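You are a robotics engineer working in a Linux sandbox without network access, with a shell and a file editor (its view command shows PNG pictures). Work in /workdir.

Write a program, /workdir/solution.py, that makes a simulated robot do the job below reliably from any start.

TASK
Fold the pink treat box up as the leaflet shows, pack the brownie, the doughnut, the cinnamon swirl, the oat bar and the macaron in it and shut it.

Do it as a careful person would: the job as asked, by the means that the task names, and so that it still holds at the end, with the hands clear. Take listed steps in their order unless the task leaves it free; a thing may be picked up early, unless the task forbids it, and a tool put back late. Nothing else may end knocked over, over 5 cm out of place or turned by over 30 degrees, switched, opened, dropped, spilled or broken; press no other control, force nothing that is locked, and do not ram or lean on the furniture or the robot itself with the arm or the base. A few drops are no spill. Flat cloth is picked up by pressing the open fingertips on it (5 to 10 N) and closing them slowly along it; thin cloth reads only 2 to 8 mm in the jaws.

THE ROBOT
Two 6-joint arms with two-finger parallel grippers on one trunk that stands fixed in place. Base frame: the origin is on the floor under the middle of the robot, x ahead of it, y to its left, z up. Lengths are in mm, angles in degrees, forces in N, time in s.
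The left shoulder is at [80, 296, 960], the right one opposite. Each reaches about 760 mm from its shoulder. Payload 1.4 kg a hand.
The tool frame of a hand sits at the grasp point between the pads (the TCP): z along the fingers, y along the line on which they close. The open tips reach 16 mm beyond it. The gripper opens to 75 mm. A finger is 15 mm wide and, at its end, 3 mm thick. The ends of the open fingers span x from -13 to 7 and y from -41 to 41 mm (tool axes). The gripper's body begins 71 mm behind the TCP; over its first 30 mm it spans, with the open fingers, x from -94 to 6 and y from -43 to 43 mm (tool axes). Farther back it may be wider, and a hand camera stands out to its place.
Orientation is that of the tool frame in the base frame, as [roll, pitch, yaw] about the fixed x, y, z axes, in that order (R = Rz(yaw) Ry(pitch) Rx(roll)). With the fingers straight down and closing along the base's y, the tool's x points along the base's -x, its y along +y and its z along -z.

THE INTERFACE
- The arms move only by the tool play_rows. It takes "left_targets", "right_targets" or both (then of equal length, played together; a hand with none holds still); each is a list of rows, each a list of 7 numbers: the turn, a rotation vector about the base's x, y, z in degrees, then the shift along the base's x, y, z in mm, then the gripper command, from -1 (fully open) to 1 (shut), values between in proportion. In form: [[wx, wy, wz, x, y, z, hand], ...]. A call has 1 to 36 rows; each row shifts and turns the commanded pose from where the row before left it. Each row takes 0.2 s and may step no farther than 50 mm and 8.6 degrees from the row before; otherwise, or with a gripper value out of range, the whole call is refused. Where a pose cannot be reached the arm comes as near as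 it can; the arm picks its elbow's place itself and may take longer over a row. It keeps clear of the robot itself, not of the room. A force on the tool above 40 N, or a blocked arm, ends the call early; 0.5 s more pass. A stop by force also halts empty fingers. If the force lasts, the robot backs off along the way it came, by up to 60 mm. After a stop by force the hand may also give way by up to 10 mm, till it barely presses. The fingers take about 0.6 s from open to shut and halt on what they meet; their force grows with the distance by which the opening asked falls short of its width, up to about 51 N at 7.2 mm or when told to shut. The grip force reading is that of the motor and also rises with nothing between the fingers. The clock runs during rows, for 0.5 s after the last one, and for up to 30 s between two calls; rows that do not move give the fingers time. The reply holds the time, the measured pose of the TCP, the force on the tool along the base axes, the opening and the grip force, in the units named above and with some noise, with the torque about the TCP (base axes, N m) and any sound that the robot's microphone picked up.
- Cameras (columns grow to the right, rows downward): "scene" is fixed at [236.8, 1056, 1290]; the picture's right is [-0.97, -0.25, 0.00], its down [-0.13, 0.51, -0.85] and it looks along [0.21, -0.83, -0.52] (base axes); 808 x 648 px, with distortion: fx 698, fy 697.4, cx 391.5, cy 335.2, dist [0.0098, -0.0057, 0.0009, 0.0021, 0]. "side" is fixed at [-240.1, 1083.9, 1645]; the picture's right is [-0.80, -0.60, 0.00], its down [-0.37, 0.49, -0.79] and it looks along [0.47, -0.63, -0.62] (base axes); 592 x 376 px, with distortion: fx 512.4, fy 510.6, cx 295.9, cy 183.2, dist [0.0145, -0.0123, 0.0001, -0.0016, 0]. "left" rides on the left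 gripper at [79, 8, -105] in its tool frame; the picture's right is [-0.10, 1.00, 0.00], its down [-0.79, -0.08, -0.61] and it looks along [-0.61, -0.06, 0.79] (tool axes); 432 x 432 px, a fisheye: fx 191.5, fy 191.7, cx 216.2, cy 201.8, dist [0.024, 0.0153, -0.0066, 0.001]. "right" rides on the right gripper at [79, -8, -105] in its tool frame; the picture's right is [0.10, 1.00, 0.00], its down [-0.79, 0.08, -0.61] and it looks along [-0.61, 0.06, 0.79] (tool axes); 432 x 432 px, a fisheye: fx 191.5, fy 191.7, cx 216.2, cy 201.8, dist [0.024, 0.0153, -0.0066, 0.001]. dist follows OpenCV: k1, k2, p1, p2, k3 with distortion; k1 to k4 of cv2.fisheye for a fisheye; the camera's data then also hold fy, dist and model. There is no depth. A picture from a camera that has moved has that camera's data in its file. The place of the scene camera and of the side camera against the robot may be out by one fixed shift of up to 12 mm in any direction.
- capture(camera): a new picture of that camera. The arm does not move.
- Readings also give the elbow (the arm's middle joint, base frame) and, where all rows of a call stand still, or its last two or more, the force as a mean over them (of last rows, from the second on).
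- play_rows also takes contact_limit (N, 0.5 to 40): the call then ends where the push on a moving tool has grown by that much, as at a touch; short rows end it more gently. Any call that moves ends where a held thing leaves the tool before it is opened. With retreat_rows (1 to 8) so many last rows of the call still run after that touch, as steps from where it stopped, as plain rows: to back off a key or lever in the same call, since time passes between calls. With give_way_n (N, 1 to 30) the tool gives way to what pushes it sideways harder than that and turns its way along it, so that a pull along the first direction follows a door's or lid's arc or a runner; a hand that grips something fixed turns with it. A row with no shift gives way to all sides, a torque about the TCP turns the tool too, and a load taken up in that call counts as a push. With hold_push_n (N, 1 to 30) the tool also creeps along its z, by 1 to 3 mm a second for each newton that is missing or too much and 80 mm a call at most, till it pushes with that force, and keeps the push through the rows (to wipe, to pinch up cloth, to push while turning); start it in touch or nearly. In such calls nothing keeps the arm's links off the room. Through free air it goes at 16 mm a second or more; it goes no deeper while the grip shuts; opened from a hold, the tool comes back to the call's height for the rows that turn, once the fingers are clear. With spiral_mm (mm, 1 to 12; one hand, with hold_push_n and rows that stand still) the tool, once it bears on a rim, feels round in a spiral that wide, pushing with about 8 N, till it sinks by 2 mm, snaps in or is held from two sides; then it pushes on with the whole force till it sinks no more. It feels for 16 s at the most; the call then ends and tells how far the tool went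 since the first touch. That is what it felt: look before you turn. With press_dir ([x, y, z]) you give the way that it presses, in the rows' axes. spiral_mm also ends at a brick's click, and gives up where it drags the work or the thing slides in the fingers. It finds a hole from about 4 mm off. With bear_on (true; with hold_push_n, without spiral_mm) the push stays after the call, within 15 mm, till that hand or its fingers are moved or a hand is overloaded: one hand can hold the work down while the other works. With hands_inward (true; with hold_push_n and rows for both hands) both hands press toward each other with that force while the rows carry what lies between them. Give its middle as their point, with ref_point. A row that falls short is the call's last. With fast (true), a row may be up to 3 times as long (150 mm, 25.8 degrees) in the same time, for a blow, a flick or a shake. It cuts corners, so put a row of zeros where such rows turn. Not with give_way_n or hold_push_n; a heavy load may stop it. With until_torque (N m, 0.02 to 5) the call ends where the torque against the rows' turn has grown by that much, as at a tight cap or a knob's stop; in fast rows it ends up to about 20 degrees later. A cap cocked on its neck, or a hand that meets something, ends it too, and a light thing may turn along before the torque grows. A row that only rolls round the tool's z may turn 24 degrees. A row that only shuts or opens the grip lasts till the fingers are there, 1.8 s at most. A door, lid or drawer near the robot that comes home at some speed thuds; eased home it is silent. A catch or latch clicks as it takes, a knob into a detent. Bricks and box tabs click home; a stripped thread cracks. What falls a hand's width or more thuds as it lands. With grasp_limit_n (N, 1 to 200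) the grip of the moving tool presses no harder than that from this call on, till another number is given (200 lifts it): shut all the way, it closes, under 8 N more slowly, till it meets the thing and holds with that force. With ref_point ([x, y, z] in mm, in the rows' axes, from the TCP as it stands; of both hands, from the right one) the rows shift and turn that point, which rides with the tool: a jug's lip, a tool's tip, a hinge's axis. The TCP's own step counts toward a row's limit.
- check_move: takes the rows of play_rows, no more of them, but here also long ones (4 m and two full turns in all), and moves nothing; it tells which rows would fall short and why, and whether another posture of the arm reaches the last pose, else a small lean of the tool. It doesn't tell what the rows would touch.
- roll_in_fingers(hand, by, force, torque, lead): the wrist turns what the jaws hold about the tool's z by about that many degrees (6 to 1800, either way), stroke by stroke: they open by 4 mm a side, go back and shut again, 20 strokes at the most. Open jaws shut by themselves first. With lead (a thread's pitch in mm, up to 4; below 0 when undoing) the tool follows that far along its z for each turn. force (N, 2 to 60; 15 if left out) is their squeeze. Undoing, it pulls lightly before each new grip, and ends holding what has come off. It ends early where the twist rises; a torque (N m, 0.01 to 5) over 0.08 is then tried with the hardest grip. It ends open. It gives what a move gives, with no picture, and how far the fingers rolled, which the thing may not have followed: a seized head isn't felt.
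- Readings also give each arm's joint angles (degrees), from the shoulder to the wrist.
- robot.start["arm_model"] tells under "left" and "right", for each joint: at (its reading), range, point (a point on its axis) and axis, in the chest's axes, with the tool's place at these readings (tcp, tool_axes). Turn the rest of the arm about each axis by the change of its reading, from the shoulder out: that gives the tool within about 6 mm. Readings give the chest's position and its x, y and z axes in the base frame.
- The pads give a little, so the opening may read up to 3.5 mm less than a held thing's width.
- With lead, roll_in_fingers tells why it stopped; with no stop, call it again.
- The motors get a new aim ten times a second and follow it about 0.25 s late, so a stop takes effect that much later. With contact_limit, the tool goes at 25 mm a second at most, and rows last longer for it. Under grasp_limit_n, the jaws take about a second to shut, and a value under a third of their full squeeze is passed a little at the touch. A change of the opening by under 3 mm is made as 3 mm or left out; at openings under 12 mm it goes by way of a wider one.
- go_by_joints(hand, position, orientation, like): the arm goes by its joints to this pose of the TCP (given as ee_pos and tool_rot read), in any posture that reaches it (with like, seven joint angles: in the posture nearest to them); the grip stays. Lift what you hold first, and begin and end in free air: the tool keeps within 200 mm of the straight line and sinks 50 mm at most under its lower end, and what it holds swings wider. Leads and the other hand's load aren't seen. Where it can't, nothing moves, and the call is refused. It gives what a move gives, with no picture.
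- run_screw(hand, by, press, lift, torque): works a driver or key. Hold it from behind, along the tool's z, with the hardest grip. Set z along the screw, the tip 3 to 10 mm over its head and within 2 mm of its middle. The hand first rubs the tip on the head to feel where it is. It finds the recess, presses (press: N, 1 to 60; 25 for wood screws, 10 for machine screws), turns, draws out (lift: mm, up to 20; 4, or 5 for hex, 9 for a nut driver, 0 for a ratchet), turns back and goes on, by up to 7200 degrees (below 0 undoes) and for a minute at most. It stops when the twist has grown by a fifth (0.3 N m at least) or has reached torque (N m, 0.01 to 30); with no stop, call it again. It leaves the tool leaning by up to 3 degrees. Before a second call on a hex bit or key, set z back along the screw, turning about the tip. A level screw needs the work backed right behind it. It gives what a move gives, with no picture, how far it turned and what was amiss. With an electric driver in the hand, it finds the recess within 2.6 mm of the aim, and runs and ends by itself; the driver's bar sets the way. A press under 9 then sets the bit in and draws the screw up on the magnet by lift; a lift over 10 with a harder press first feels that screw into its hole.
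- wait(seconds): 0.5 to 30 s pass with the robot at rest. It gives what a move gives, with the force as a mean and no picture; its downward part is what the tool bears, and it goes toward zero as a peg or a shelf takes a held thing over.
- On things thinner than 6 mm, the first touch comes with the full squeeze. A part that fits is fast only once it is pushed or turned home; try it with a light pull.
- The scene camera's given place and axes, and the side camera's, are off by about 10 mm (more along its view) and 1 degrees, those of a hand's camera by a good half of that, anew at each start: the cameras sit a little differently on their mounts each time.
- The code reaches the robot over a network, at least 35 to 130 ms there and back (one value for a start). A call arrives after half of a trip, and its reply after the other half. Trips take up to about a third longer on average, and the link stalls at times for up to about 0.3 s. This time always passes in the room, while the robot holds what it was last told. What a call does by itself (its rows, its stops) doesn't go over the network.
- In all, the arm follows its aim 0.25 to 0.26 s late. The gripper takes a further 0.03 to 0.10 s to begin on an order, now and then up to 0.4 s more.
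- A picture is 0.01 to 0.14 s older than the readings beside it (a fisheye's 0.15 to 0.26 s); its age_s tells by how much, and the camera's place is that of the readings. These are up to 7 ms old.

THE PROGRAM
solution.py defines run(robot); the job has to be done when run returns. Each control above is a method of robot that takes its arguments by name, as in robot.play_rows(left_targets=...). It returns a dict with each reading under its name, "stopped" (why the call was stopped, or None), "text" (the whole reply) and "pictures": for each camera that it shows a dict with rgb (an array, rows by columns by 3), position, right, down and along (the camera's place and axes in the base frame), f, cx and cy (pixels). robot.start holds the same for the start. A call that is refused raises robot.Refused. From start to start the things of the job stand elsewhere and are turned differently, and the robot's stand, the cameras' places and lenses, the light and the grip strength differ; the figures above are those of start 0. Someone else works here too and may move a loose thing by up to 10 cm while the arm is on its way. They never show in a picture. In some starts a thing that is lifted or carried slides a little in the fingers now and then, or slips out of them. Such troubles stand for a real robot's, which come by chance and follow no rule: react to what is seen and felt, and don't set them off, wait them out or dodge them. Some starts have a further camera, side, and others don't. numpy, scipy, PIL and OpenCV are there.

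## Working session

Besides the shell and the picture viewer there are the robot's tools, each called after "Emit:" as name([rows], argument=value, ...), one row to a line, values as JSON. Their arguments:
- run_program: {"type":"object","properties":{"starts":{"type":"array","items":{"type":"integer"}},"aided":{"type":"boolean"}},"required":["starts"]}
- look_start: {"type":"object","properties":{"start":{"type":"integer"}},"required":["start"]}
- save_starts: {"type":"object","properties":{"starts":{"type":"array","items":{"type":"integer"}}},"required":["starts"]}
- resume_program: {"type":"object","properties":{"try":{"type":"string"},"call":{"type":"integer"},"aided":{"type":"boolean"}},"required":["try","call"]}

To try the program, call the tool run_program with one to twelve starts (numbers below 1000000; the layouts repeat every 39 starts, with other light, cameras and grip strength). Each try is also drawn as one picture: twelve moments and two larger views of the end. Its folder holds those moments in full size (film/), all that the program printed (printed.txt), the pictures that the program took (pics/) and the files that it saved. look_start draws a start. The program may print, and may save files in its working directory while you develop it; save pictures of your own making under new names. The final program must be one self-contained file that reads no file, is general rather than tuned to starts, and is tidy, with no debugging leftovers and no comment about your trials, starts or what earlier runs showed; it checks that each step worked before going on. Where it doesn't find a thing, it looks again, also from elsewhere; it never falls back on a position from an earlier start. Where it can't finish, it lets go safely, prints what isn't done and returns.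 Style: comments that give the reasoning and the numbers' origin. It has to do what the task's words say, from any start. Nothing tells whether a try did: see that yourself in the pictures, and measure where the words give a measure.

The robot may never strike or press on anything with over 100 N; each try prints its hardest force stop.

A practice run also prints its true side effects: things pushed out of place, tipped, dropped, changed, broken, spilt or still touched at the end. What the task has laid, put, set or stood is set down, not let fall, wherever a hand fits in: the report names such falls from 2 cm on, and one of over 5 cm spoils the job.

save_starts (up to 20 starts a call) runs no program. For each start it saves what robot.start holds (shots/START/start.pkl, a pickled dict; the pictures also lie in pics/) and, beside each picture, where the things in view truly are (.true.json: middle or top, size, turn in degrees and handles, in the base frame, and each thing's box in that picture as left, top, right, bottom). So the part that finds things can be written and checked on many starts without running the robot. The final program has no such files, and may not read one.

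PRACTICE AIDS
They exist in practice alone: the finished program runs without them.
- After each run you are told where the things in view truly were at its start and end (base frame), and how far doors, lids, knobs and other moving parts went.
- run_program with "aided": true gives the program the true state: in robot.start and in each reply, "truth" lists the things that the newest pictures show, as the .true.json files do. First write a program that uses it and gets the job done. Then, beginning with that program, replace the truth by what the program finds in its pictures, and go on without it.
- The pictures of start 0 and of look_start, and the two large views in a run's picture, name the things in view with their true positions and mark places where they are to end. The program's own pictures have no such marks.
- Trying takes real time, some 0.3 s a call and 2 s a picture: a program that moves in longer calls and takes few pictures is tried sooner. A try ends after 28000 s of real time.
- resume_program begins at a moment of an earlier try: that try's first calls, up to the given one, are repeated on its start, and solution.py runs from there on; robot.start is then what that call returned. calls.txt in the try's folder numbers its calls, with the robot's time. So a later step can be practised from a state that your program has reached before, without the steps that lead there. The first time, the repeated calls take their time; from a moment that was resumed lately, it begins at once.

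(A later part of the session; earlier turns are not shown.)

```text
truly, at the start (base frame, mm): pink treat box middle [429.0, 221.0, 741.0], turned -16.0 degrees; brownie middle [323.0, -75.0, 766.0], turned -82.0 degrees; pink treat box inside top [430.0, 223.0, 743.0], turned -16.0 degrees; doughnut middle [408.0, -69.0, 763.0], turned -86.0 degrees; cinnamon swirl middle [493.0, -62.0, 763.0], turned -46.0 degrees; oat bar middle [354.0, -176.0, 763.0], turned 1.0 degrees; macaron middle [474.0, -167.0, 764.0], turned -86.0 degrees; pink treat box left front ear middle [282.0, 155.0, 741.0], turned to -0.0 degrees (shut 90.0, open 0.0); pink treat box left side middle [311.0, 256.0, 741.0], turned to 0.0 degrees (shut 90.0, open 0.0); pink treat box front wall middle [400.0, 119.0, 741.0], turned to -0.0 degrees (shut 90.0, open 0.0); pink treat box wall top middle [391.0, 91.0, 741.0], turned to -0.0 degrees (shut 90.0, open 0.0); pink treat box inner wall middle [383.0, 63.0, 741.0], turned to -0.0 degrees (shut 90.0, open 0.0); pink treat box left back ear middle [341.0, 356.0, 741.0], turned to 0.0 degrees (shut 90.0, open 0.0); pink treat box back wall middle [459.0, 323.0, 741.0], turned to -0.0 degrees (shut 90.0, open 0.0); pink treat box right front ear middle [518.0, 86.0, 741.0], turned to -0.0 degrees (shut 90.0, open 0.0); pink treat box right side middle [548.0, 186.0, 741.0], turned to 0.0 degrees (shut 90.0, open 0.0)
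truly, at the end (base frame, mm): pink treat box middle [380.0, 80.0, 741.0], turned -1.0 degrees; brownie middle [334.0, 69.0, 757.0], turned -1.0 degrees; pink treat box inside top [380.0, 82.0, 743.0], turned -1.0 degrees; doughnut middle [331.0, 123.0, 754.0], turned -73.0 degrees; cinnamon swirl middle [434.0, 118.0, 754.0], turned -31.0 degrees; oat bar middle [413.0, 58.0, 754.0], turned -1.0 degrees; macaron middle [383.0, 134.0, 755.0], turned -12.0 degrees; pink treat box left back ear middle [314.0, 157.0, 768.0], turned to 89.5 degrees (shut 90.0, open 0.0); pink treat box back wall middle [381.0, 160.0, 768.0], turned to 87.7 degrees (shut 90.0, open 0.0); serving board middle [410.0, -124.0, 746.0], turned -86.0 degrees; pink treat box right back ear middle [449.0, 154.0, 768.0], turned to 89.5 degrees (shut 90.0, open 0.0); pink treat box lid middle [380.0, 87.0, 793.0], turned to 93.7 degrees (shut 90.0, open 0.0); pink treat box left lid wing middle [290.0, 86.0, 772.0], turned to 94.9 degrees (shut 90.0, open 0.0); pink treat box left side middle [283.0, 82.0, 768.0], turned to 89.5 degrees (shut 90.0, open 0.0); pink treat box right lid wing middle [468.0, 82.0, 773.0], turned to 99.7 degrees (shut 90.0, open 0.0); pink treat box wall top middle [378.0, 4.0, 795.0], turned to 88.0 degrees (shut 90.0, open 0.0)
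truly, parts that move: pink treat box left front ear turns from 90 (shut) to 0 (open) degrees: -0 at the start, -1 to 154 on the way, 89.6 at the end; pink treat box left side turns from 90 (shut) to 0 (open) degrees: 0 at the start, 0 to 135 on the way, 89.5 at the end; pink treat box front wall turns from 90 (shut) to 0 (open) degrees: -0 at the start, -0.1 to 90.9 on the way, 89.5 at the end; pink treat box wall top turns from 90 (shut) to 0 (open) degrees: -0 at the start, -0.1 to 90.7 on the way, 88 at the end; pink treat box inner wall turns from 90 (shut) to 0 (open) degrees: -0 at the start, -0 to 126.2 on the way, 91.2 at the end; pink treat box left back ear turns from 90 (shut) to 0 (open) degrees: 0 at the start, -1 to 153.3 on the way, 89.5 at the end; pink treat box back wall turns from 90 (shut) to 0 (open) degrees: -0 at the start, -0.8 to 90.5 on the way, 87.7 at the end; pink treat box right front ear turns from 90 (shut) to 0 (open) degrees: -0 at the start, -1.3 to 153.6 on the way, 89.6 at the end
The box is folded, packed and shut.

start 286: the program ran to its end; ended at 1336 s after 794 calls; force stops 1, the hardest at 40 N; side effects: none; picture: runs/136_start286/film.png
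truly, at the start (base frame, mm): pink treat box middle [366.0, 211.0, 741.0], turned -17.0 degrees; brownie middle [250.0, -27.0, 766.0], turned -92.0 degrees; pink treat box inside top [366.0, 213.0, 743.0], turned -17.0 degrees; doughnut middle [334.0, -36.0, 763.0], turned -96.0 degrees; cinnamon swirl middle [419.0, -45.0, 763.0], turned -56.0 degrees; oat bar middle [262.0, -132.0, 763.0], turned -9.0 degrees; macaron middle [382.0, -145.0, 764.0], turned -96.0 degrees; pink treat box front wall middle [335.0, 110.0, 741.0], turned to -0.0 degrees (shut 90.0, open 0.0); pink treat box wall top middle [327.0, 82.0, 741.0], turned to -0.0 degrees (shut 90.0, open 0.0); pink treat box left side middle [248.0, 247.0, 741.0], turned to 0.0 degrees (shut 90.0, open 0.0); serving board middle [327.0, -91.0, 746.0], turned -96.0 degrees; pink treat box back wall middle [396.0, 313.0, 741.0], turned to -0.0 degrees (shut 90.0, open 0.0); pink treat box right side middle [484.0, 176.0, 741.0], turned to 0.0 degrees (shut 90.0, open 0.0); pink treat box inner wall middle [318.0, 53.0, 741.0], turned to -0.0 degrees (shut 90.0, open 0.0); pink treat box left front ear middle [218.0, 146.0, 741.0], turned to -0.0 degrees (shut 90.0, open 0.0); pink treat box right front ear middle [453.0, 76.0, 741.0], turned to -0.0 degrees (shut 90.0, open 0.0)
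truly, at the end (base frame, mm): pink treat box middle [408.0, 92.0, 741.0], turned -1.0 degrees; brownie middle [361.0, 74.0, 757.0], turned -92.0 degrees; pink treat box inside top [408.0, 93.0, 743.0], turned -1.0 degrees; doughnut middle [356.0, 136.0, 754.0], turned -100.0 degrees; cinnamon swirl middle [454.0, 132.0, 754.0], turned -117.0 degrees; oat bar middle [438.0, 71.0, 754.0], turned -1.0 degrees; macaron middle [399.0, 117.0, 755.0], turned -32.0 degrees; pink treat box left back ear middle [342.0, 169.0, 768.0], turned to 89.4 degrees (shut 90.0, open 0.0); pink treat box back wall middle [410.0, 172.0, 768.0], turned to 87.6 degrees (shut 90.0, open 0.0); pink treat box right back ear middle [477.0, 166.0, 768.0], turned to 89.4 degrees (shut 90.0, open 0.0); serving board middle [327.0, -91.0, 746.0], turned -96.0 degrees; pink treat box lid middle [408.0, 99.0, 796.0], turned to 91.4 degrees (shut 90.0, open 0.0); pink treat box left lid wing middle [319.0, 97.0, 776.0], turned to 98.1 degrees (shut 90.0, open 0.0); pink treat box left side middle [311.0, 93.0, 768.0], turned to 89.4 degrees (shut 90.0, open 0.0); box leaflet middle [705.0, 292.0, 873.0], turned -94.0 degrees; pink treat box right lid wing middle [497.0, 94.0, 776.0], turned to 98.9 degrees (shut 90.0, open 0.0)
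truly, parts that move: pink treat box front wall turns from 90 (shut) to 0 (open) degrees: -0 at the start, -0.1 to 90.6 on the way, 89.5 at the end; pink treat box wall top turns from 90 (shut) to 0 (open) degrees: -0 at the start, -0.2 to 89.5 on the way, 87.8 at the end; pink treat box left side turns from 90 (shut) to 0 (open) degrees: 0 at the start, 0 to 134.2 on the way, 89.4 at the end; pink treat box back wall turns from 90 (shut) to 0 (open) degrees: -0 at the start, -0.7 to 90.5 on the way, 87.6 at the end; pink treat box right side turns from 90 (shut) to 0 (open) degrees: 0 at the start, 0 to 134.8 on the way, 89.1 at the end; pink treat box inner wall turns from 90 (shut) to 0 (open) degrees: -0 at the start, -0 to 125.6 on the way, 91.4 at the end; pink treat box left front ear turns from 90 (shut) to 0 (open) degrees: -0 at the start, -0.1 to 153.2 on the way, 89.6 at the end; pink treat box right front ear turns from 90 (shut) to 0 (open) degrees: -0 at the start, -0.8 to 152.6 on the way, 89.6 at the end
The box is folded, packed and shut.

start 287: the program ran to its end; ended at 1305 s after 785 calls; force stops 0; side effects: none; picture: runs/136_start287/film.png
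truly, at the start (base frame, mm): pink treat box middle [338.0, 264.0, 741.0], turned -8.0 degrees; brownie middle [413.0, -172.0, 766.0], turned 81.0 degrees; pink treat box inside top [338.0, 265.0, 743.0], turned -8.0 degrees; doughnut middle [331.0, -152.0, 763.0], turned 77.0 degrees; cinnamon swirl middle [248.0, -132.0, 763.0], turned 117.0 degrees; oat bar middle [414.0, -66.0, 763.0], turned 164.0 degrees; macaron middle [298.0, -38.0, 764.0], turned 77.0 degrees; serving board middle [345.0, -99.0, 746.0], turned 77.0 degrees; pink treat box front wall middle [323.0, 159.0, 741.0], turned to -0.0 degrees (shut 90.0, open 0.0); pink treat box wall top middle [319.0, 129.0, 741.0], turned to -0.0 degrees (shut 90.0, open 0.0); pink treat box inner wall middle [315.0, 100.0, 741.0], turned to -0.0 degrees (shut 90.0, open 0.0); pink treat box left front ear middle [201.0, 177.0, 741.0], turned to -0.0 degrees (shut 90.0, open 0.0); pink treat box right front ear middle [445.0, 143.0, 741.0], turned to -0.0 degrees (shut 90.0, open 0.0); pink treat box left side middle [216.0, 281.0, 741.0], turned to 0.0 degrees (shut 90.0, open 0.0); pink treat box right side middle [460.0, 247.0, 741.0], turned to 0.0 degrees (shut 90.0, open 0.0); pink treat box back wall middle [352.0, 368.0, 741.0], turned to -0.0 degrees (shut 90.0, open 0.0)
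truly, at the end (base frame, mm): pink treat box middle [396.0, 131.0, 741.0], turned 1.0 degrees; brownie middle [348.0, 110.0, 757.0], turned 92.0 degrees; pink treat box inside top [396.0, 132.0, 743.0], turned 1.0 degrees; doughnut middle [339.0, 172.0, 754.0], turned 79.0 degrees; cinnamon swirl middle [439.0, 176.0, 754.0], turned 147.0 degrees; oat bar middle [423.0, 112.0, 754.0], turned -180.0 degrees; macaron middle [392.0, 178.0, 755.0], turned -44.0 degrees; pink treat box left back ear middle [327.0, 205.0, 768.0], turned to 89.5 degrees (shut 90.0, open 0.0); pink treat box back wall middle [395.0, 211.0, 768.0], turned to 87.7 degrees (shut 90.0, open 0.0); pink treat box right back ear middle [462.0, 208.0, 768.0], turned to 89.6 degrees (shut 90.0, open 0.0); pink treat box lid middle [396.0, 138.0, 794.0], turned to 93.0 degrees (shut 90.0, open 0.0); pink treat box left lid wing middle [306.0, 133.0, 773.0], turned to 97.2 degrees (shut 90.0, open 0.0); serving board middle [345.0, -99.0, 746.0], turned 77.0 degrees; pink treat box left side middle [299.0, 129.0, 768.0], turned to 89.4 degrees (shut 90.0, open 0.0); pink treat box right lid wing middle [485.0, 136.0, 773.0], turned to 99.3 degrees (shut 90.0, open 0.0); pink treat box right side middle [493.0, 132.0, 768.0], turned to 89.4 degrees (shut 90.0, open 0.0)
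truly, parts that move: pink treat box front wall turns from 90 (shut) to 0 (open) degrees: -0 at the start, -0.1 to 90.6 on the way, 89.5 at the end; pink treat box wall top turns from 90 (shut) to 0 (open) degrees: -0 at the start, -0.1 to 89.8 on the way, 88.1 at the end; pink treat box inner wall turns from 90 (shut) to 0 (open) degrees: -0 at the start, -0 to 124.9 on the way, 91.1 at the end; pink treat box left front ear turns from 90 (shut) to 0 (open) degrees: -0 at the start, -0.3 to 154 on the way, 89.6 at the end; pink treat box right front ear turns from 90 (shut) to 0 (open) degrees: -0 at the start, -1.4 to 152.5 on the way, 89.6 at the end; pink treat box left side turns from 90 (shut) to 0 (open) degrees: 0 at the start, 0 to 134.4 on the way, 89.4 at the end; pink treat box right side turns from 90 (shut) to 0 (open) degrees: 0 at the start, 0 to 135.4 on the way, 89.4 at the end; pink treat box back wall turns from 90 (shut) to 0 (open) degrees: -0 at the start, -0.3 to 90.5 on the way, 87.7 at the end
The box is folded, packed and shut.

start 288: the program ran to its end; ended at 1349 s after 825 calls; force stops 1, the hardest at 40 N; side effects: none; picture: runs/136_start288/film.png
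truly, at the start (base frame, mm): pink treat box middle [401.0, 345.0, 741.0], turned 36.0 degrees; brownie middle [370.0, -119.0, 766.0], turned 13.0 degrees; pink treat box inside top [400.0, 346.0, 743.0], turned 36.0 degrees; doughnut middle [357.0, -35.0, 763.0], turned 9.0 degrees; cinnamon swirl middle [343.0, 49.0, 763.0], turned 49.0 degrees; oat bar middle [468.0, -80.0, 763.0], turned 96.0 degrees; macaron middle [449.0, 39.0, 764.0], turned 9.0 degrees; pink treat box left side middle [302.0, 272.0, 741.0], turned to 0.0 degrees (shut 90.0, open 0.0); pink treat box left back ear middle [240.0, 356.0, 741.0], turned to 0.0 degrees (shut 90.0, open 0.0); pink treat box left front ear middle [364.0, 187.0, 741.0], turned to -0.0 degrees (shut 90.0, open 0.0); pink treat box back wall middle [338.0, 430.0, 741.0], turned to -0.0 degrees (shut 90.0, open 0.0); pink treat box front wall middle [464.0, 260.0, 741.0], turned to -0.0 degrees (shut 90.0, open 0.0); pink treat box wall top middle [482.0, 235.0, 741.0], turned to -0.0 degrees (shut 90.0, open 0.0); pink treat box left lid wing middle [186.0, 447.0, 741.0], turned to 0.0 degrees (shut 90.0, open 0.0); pink treat box inner wall middle [499.0, 212.0, 741.0], turned to -0.0 degrees (shut 90.0, open 0.0); pink treat box lid middle [279.0, 511.0, 741.0], turned to -0.0 degrees (shut 90.0, open 0.0)
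truly, at the end (base frame, mm): pink treat box middle [382.0, 188.0, 741.0], turned -1.0 degrees; brownie middle [336.0, 182.0, 767.0], turned 0.0 degrees; pink treat box inside top [382.0, 190.0, 743.0], turned -1.0 degrees; doughnut middle [335.0, 229.0, 754.0], turned -112.0 degrees; cinnamon swirl middle [434.0, 229.0, 754.0], turned 3.0 degrees; oat bar middle [420.0, 166.0, 754.0], turned -1.0 degrees; macaron middle [384.0, 236.0, 755.0], turned -81.0 degrees; pink treat box left back ear middle [316.0, 264.0, 768.0], turned to 89.6 degrees (shut 90.0, open 0.0); pink treat box back wall middle [383.0, 267.0, 768.0], turned to 89.3 degrees (shut 90.0, open 0.0); pink treat box right back ear middle [450.0, 263.0, 768.0], turned to 89.6 degrees (shut 90.0, open 0.0); pink treat box lid middle [382.0, 194.0, 793.0], turned to 91.7 degrees (shut 90.0, open 0.0); pink treat box left lid wing middle [293.0, 191.0, 773.0], turned to 96.4 degrees (shut 90.0, open 0.0); pink treat box left side middle [286.0, 189.0, 768.0], turned to 89.3 degrees (shut 90.0, open 0.0); pink treat box right lid wing middle [471.0, 190.0, 773.0], turned to 99.0 degrees (shut 90.0, open 0.0); pink treat box right side middle [479.0, 187.0, 768.0], turned to 89.5 degrees (shut 90.0, open 0.0); pink treat box wall top middle [382.0, 112.0, 795.0], turned to 88.4 degrees (shut 90.0, open 0.0)
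truly, parts that move: pink treat box left side turns from 90 (shut) to 0 (open) degrees: 0 at the start, 0 to 134.7 on the way, 89.3 at the end; pink treat box left back ear turns from 90 (shut) to 0 (open) degrees: 0 at the start, -0.7 to 154.1 on the way, 89.6 at the end; pink treat box left front ear turns from 90 (shut) to 0 (open) degrees: -0 at the start, -0.7 to 153.4 on the way, 89.6 at the end; pink treat box back wall turns from 90 (shut) to 0 (open) degrees: -0 at the start, -0.9 to 90.5 on the way, 89.3 at the end; pink treat box front wall turns from 90 (shut) to 0 (open) degrees: -0 at the start, -0.1 to 90.7 on the way, 89.5 at the end; pink treat box wall top turns from 90 (shut) to 0 (open) degrees: -0 at the start, -0.1 to 93 on the way, 88.4 at the end; pink treat box left lid wing turns from 90 (shut) to 0 (open) degrees: 0 at the start, 0 to 162.9 on the way, 96.4 at the end; pink treat box inner wall turns from 90 (shut) to 0 (open) degrees: -0 at the start, -0 to 125.7 on the way, 90.8 at the end
The box is folded, packed and shut.
```

```bash
cd /workdir && cmp solution.py solution_v12_final.py && echo same && wc -l solution.py && ls runs | tail -14 && ls runs/136_start288 && ls runs/136_start288/film && tail -60 runs/136_start288/printed.txt && cat tools/pics.py
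```

```text
same
2193 solution.py
135_start275
135_start294
136_start276
136_start277
136_start278
136_start279
136_start280
136_start281
136_start282
136_start283
136_start284
136_start286
136_start287
136_start288
calls.txt
film
film.png
pics
printed.txt
solution.py
00_0s.png
01_46s.png
02_75s.png
03_133s.png
04_217s.png
05_307s.png
06_482s.png
07_636s.png
08_784s.png
09_975s.png
10_1147s.png
11_1349s.png
The box is folded, packed and shut.
# tools/pics.py RUN t0 t1 [cams] -> out/a.png : pictures taken between robot times
import sys,re,glob,cv2,numpy as np,json
ims=[]
for spec in sys.argv[1:]:
    run,ts=spec.split(':'); d=glob.glob(f'/workdir/runs/{run}')[0]
    caps=[l for l in open(d+'/calls.txt') if 'capture' in l]
    fs=sorted(glob.glob(d+'/pics/*.png'),key=lambda f:int(f.split('/')[-1].split('_')[0])); k=min(len(fs),len(caps)); fs=fs[-k:]; caps=caps[-k:]
    T=[float(re.findall(r'([\d.]+) s',l)[0]) for l in caps]
    for t in ts.split(','):
        i=int(np.argmin(np.abs(np.array(T)-float(t)))); im=cv2.resize(cv2.imread(fs[i]),(432,432)); cv2.putText(im,f'{T[i]:.0f} '+fs[i].split('/')[-1],(3,425),0,.5,(0,255,255)); ims.append(im); print(fs[i])
c=min(3,len(ims)); ims+=[ims[0]*0]*(-len(ims)%c)
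cv2.imwrite('/workdir/out/a.png',np.vstack([np.hstack(ims[i:i+c]) for i in range(0,len(ims),c)]))
```

View /workdir/runs/136_start288/film.png

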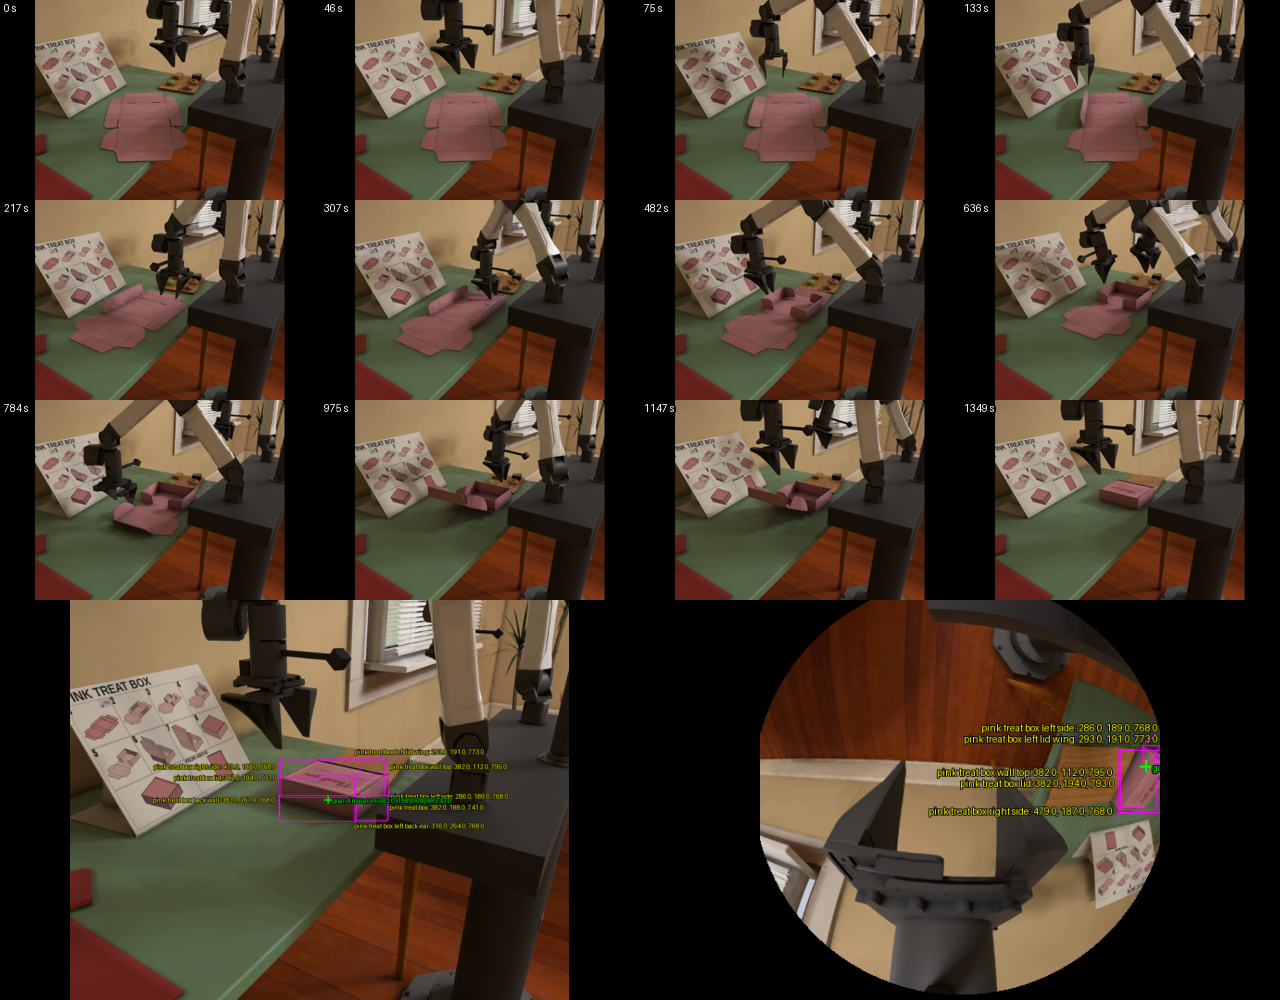

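```bash
cd /workdir && grep capture runs/136_start288/calls.txt | awk -F'[ ]+' '{print}' | tail -60 | cut -c1-110
```

```text
517 808.4 s capture
521 819.1 s capture
524 821.8 s capture
531 831.1 s capture
534 835.0 s capture
537 838.0 s capture
547 852.2 s capture
550 855.5 s capture
553 858.1 s capture
563 874.0 s capture
566 877.7 s capture
569 880.4 s capture
580 901.5 s capture
583 904.0 s capture
586 906.5 s capture
592 928.0 s capture
595 932.3 s capture
598 934.7 s capture
609 955.1 s capture
612 957.8 s capture
620 979.6 s capture
623 982.1 s capture
635 1008.1 s capture
639 1013.1 s capture
642 1016.9 s capture
645 1020.9 s capture
651 1032.4 s capture
654 1035.0 s capture
665 1054.1 s capture
669 1060.0 s capture
673 1067.7 s capture
676 1070.3 s capture
687 1086.8 s capture
691 1092.6 s capture
695 1099.7 s capture
698 1102.2 s capture
709 1120.3 s capture
713 1126.1 s capture
717 1133.2 s capture
720 1135.7 s capture
725 1147.8 s capture
730 1160.5 s capture
733 1163.0 s capture
738 1175.4 s capture
742 1181.2 s capture
745 1183.7 s capture
756 1201.1 s capture
760 1206.9 s capture
765 1220.5 s capture
769 1224.6 s capture
772 1227.1 s capture
783 1246.0 s capture
787 1251.8 s capture
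790 1258.2 s capture
793 1260.9 s capture
797 1268.8 s capture
800 1275.1 s capture
807 1289.0 s capture
810 1293.0 s capture
824 1342.4 s capture
```

```bash
cd /workdir && grep -n "^def \|^class \|    def " solution.py | sed -n 1,200p
```

```text
20:class Stopped(Exception):
33:def vec(*a):
37:def sin(deg):
41:def cos(deg):
45:def polar(deg):
49:def bearing(v):
53:def norm(v):
57:def turn(axis, deg=1.0):
62:def rotvec(R):
66:def pose(R=np.eye(3), p=(0, 0, 0)):
72:def shift(*p):
76:def planar(x, y, yaw, z=0.0):
80:def twist(x):
85:def inv(T):
89:def apply(T, p):
93:def yaw_of(T):
97:def place_of(T):
101:def apart(a, b):
106:def climb(score, x, steps, levels):
137:def forward(side, q):
141:    def link(elevation):
153:def solve(side, T):
172:def joints(side, T):
176:def trunk_clearance(side, T):
185:def loaded(side, T, force, point=TIP):
193:def hanging(yaw=0.0, lean=0.0, toward=0.0):
198:def tool_at(R, p, point=TIP):
203:def finger_thickness(height):
215:def mirrored(outline, sx=-1, sy=1):
219:def symmetric(*half):
248:def panel_poses(angles):
258:def edge_points(outline, spacing, phase):
274:def soft_step(x):
278:def sample(image, pixels):
283:class View:
286:    def __init__(self, picture, food=False):
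311:    def project(self, points):
329:    def faces(self, box, angles):
336:    def silhouette(self, box, angles):
344:    def support(self, box, angles):
349:    def agreement(self, box, angles):
356:    def find_edges(self, pixels, normals, reach):
364:        def beside(a, pixels_out):
379:    def match_outline(self, box, angles, reach):
400:    def fit_outline(self, box, angles, slack, loose, reaches):
407:        def state(x):
411:        def misses(x):
428:    def track(self, box, angles, ranges):
436:def fit_area(views, box, angles, ranges, trust=0):
438:    def state(x):
442:    def score(x):
457:def top_view(view, image, height, cell):
463:def match(views, images, height, cell, outlines, yaws):
479:def find_blank(views):
488:class Calibration:
494:    def __init__(self, side, x=np.zeros(15)):
497:    def true(self, read):
500:    def read(self, true):
506:    def camera(self, read_tool, read_camera):
515:def find_fingertips(views, tool):
531:def calibrate(side, shots, box, angles, box_sigma):
540:    def place(x):
546:    def misses(x):
575:class Link:
578:    def __init__(self, robot):
583:    def read(self, side):
587:    def lose_commands(self):
591:    def call(self, control, **arguments):
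601:    def capture(self, camera):
604:    def wait(self, seconds):
608:class Arm:
611:    def __init__(self, link, side):
615:    def reading(self, name):
619:    def read(self):
623:    def now(self):
627:    def gap(self):
631:    def pressing(self):
635:    def margin(self, T):
642:    def trim(self, asked, wanted):
646:    def view(self):
652:    def rows_to(self, target, opening, pace, twirl):
656:        def remaining():
668:    def follow(self, way, pace=25.0, twirl=7.0, squeeze=None):
686:    def move(self, target, opening=None, rows=1, **options):
690:    def check_grip(self, what, least, most):
700:    def above(self, T, height):
709:    def travel(self, target, opening, height=80, pace=45, squeeze=200):
731:    def park(self):
737:    def anchor(self):
749:    def withdraw(self):
769:class Box:
772:    def __init__(self, link, place):
776:    def expect(self, hinges):
781:    def check(self, name, least):
787:    def place(self):
790:    def register(self, camera):
798:    def fixed_views(self):
804:    def search(self, view):
811:    def look(self, arm):
830:    def approach(self, arm, target, opening, height=80):
846:class Room:
851:    def __init__(self, views, blank):
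864:    def crowding(self, places, angles):
872:    def place(self, angles, least_y, spot=None):
887:    def route(self, start, goal, angles):
902:class Hinge:
909:    def __init__(self, box, arm, point, leaves, needed, cants=(0,)):
912:        def ease(choice):
918:    def inner(self, gap):
922:    def outer(self, gap):
925:    def at(self, lean, u, z, point=TIP, press=0.0, pull=0.0):
934:    def where(self, point):
938:    def approach(self, lean, u, z, point, opening, height=80):
942:class Flap(Hinge):
950:    def __init__(self, box, arm, name):
956:    def angle(self):
960:    def edge(self):
963:    def expect(self, angle, low, high):
966:    def stroke(self, top, squeeze, height):
1003:    def lift(self):
1022:    def pinch(self):
1044:    def overfold(self, top, seconds):
1058:    def flatten(self, top):
1068:        def pushing(angle):
1085:def fold_ear(box, arm, name):
1090:    def grip(angle, way_round, up=0.0, wall=84.0):
1098:    def pressed(angle):
1125:def pin_base(box, arm):
1127:    def spot(z):
1135:def on_inner_wall(front, inner, r=38):
1140:def raise_front_wall(box, arm):
1158:def roll_inner_wall(hinge):
1163:    def pushing(lean, front, inner, gap, force):
1210:def let_front_wall_go(hinge):
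1217:def press_wall_top(box, arm, x, y, holder=None):
1221:    def spot(z, lean):
1224:    def pressing(press):
1247:def crease_back_wall(box, arm):
1251:    def held(angle, height=14):
1305:def footprint(half, z=0.0):
1312:def distance(beyond):
1318:def finger(gap, side):
1326:class Treat:
1329:    def __init__(self, name):
1339:    def distance(self, points):
1345:class Sight:
1348:    def __init__(self, arm, ignored=()):
1372:    def beside(self, treats):
1377:    def alike(self, treat):
1380:    def off_board(self, board, box):
1389:    def inside(self, box, treat):
1402:    def mask(self, T, points):
1406:    def covers(self, treat, T):
1412:    def search(self, image, half, height, yaws, region):
1417:    def fit(self, treat, place, z):
1426:        def score(place):
1443:def reach(arm, T):
1448:class Packer:
1451:    def __init__(self, box, room, left, right):
1460:    def in_box(self, place):
1463:    def level(self, place):
1468:    def around(self, T, half):
1471:    def fallen(self, treat):
1474:    def hemmed_in(self):
1480:    def update(self, sight, treats, region=None):
1507:    def note(self, treat, T):
1511:    def sight(self, arm):
1517:    def look_down(self, T):
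1521:        def options():
1535:    def go(self, arm, target, height):
1542:    def survey(self):
1546:        def missing():
1569:    def others(self, treat):
1574:    def free_place(self, treat, frame, half, wish, spacing):
1588:    def slot(self, treat):
1592:    def relay(self, treat):
1598:    def ease(self, treat, arm, T, gap):
1615:    def release(self, treat, arm, grip, goal):
1630:    def plan(self, treat, goal):
1645:    def rake(self, treat):
1657:        def behind(lean, pull, z):
1667:    def aim(self, treat, ease, arm, grip):
1689:    def pick(self, treat, arm, T):
1699:    def way_in(self, treat, arm, T):
1707:    def put(self, treat, arm, grip, goal):
1736:    def put_back(self, treat, arm, taken):
1747:    def move(self, treat, goal):
1768:    def straighten(self, treat):
1775:    def pack_one(self):
1810:class Lid:
1816:    def __init__(self, box, left, right):
1823:    def pushing(self, angle, r, lean, force=0.0, wall=90.0, off=0.0):
1829:    def horn(self, lean, u, z, force=0.0):
1832:    def swing_over(self):
1836:        def under(wall, angle, lean, depth, off=0.0):
1842:        def behind():
1866:    def tuck(self):
1870:        def flap_edge():
1897:    def press_home(self):
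1904:    def look_from_front(self):
```

```bash
cd /workdir && python3 tools/pics.py '136_start288:1013,1060,1092,1126,1175,1206,1220,1251,1258'
```

```text
/workdir/runs/136_start288/pics/694_right.png
/workdir/runs/136_start288/pics/725_left.png
/workdir/runs/136_start288/pics/748_left.png
/workdir/runs/136_start288/pics/770_left.png
/workdir/runs/136_start288/pics/796_right.png
/workdir/runs/136_start288/pics/818_right.png
/workdir/runs/136_start288/pics/824_left.png
/workdir/runs/136_start288/pics/846_left.png
/workdir/runs/136_start288/pics/849_left.png
```

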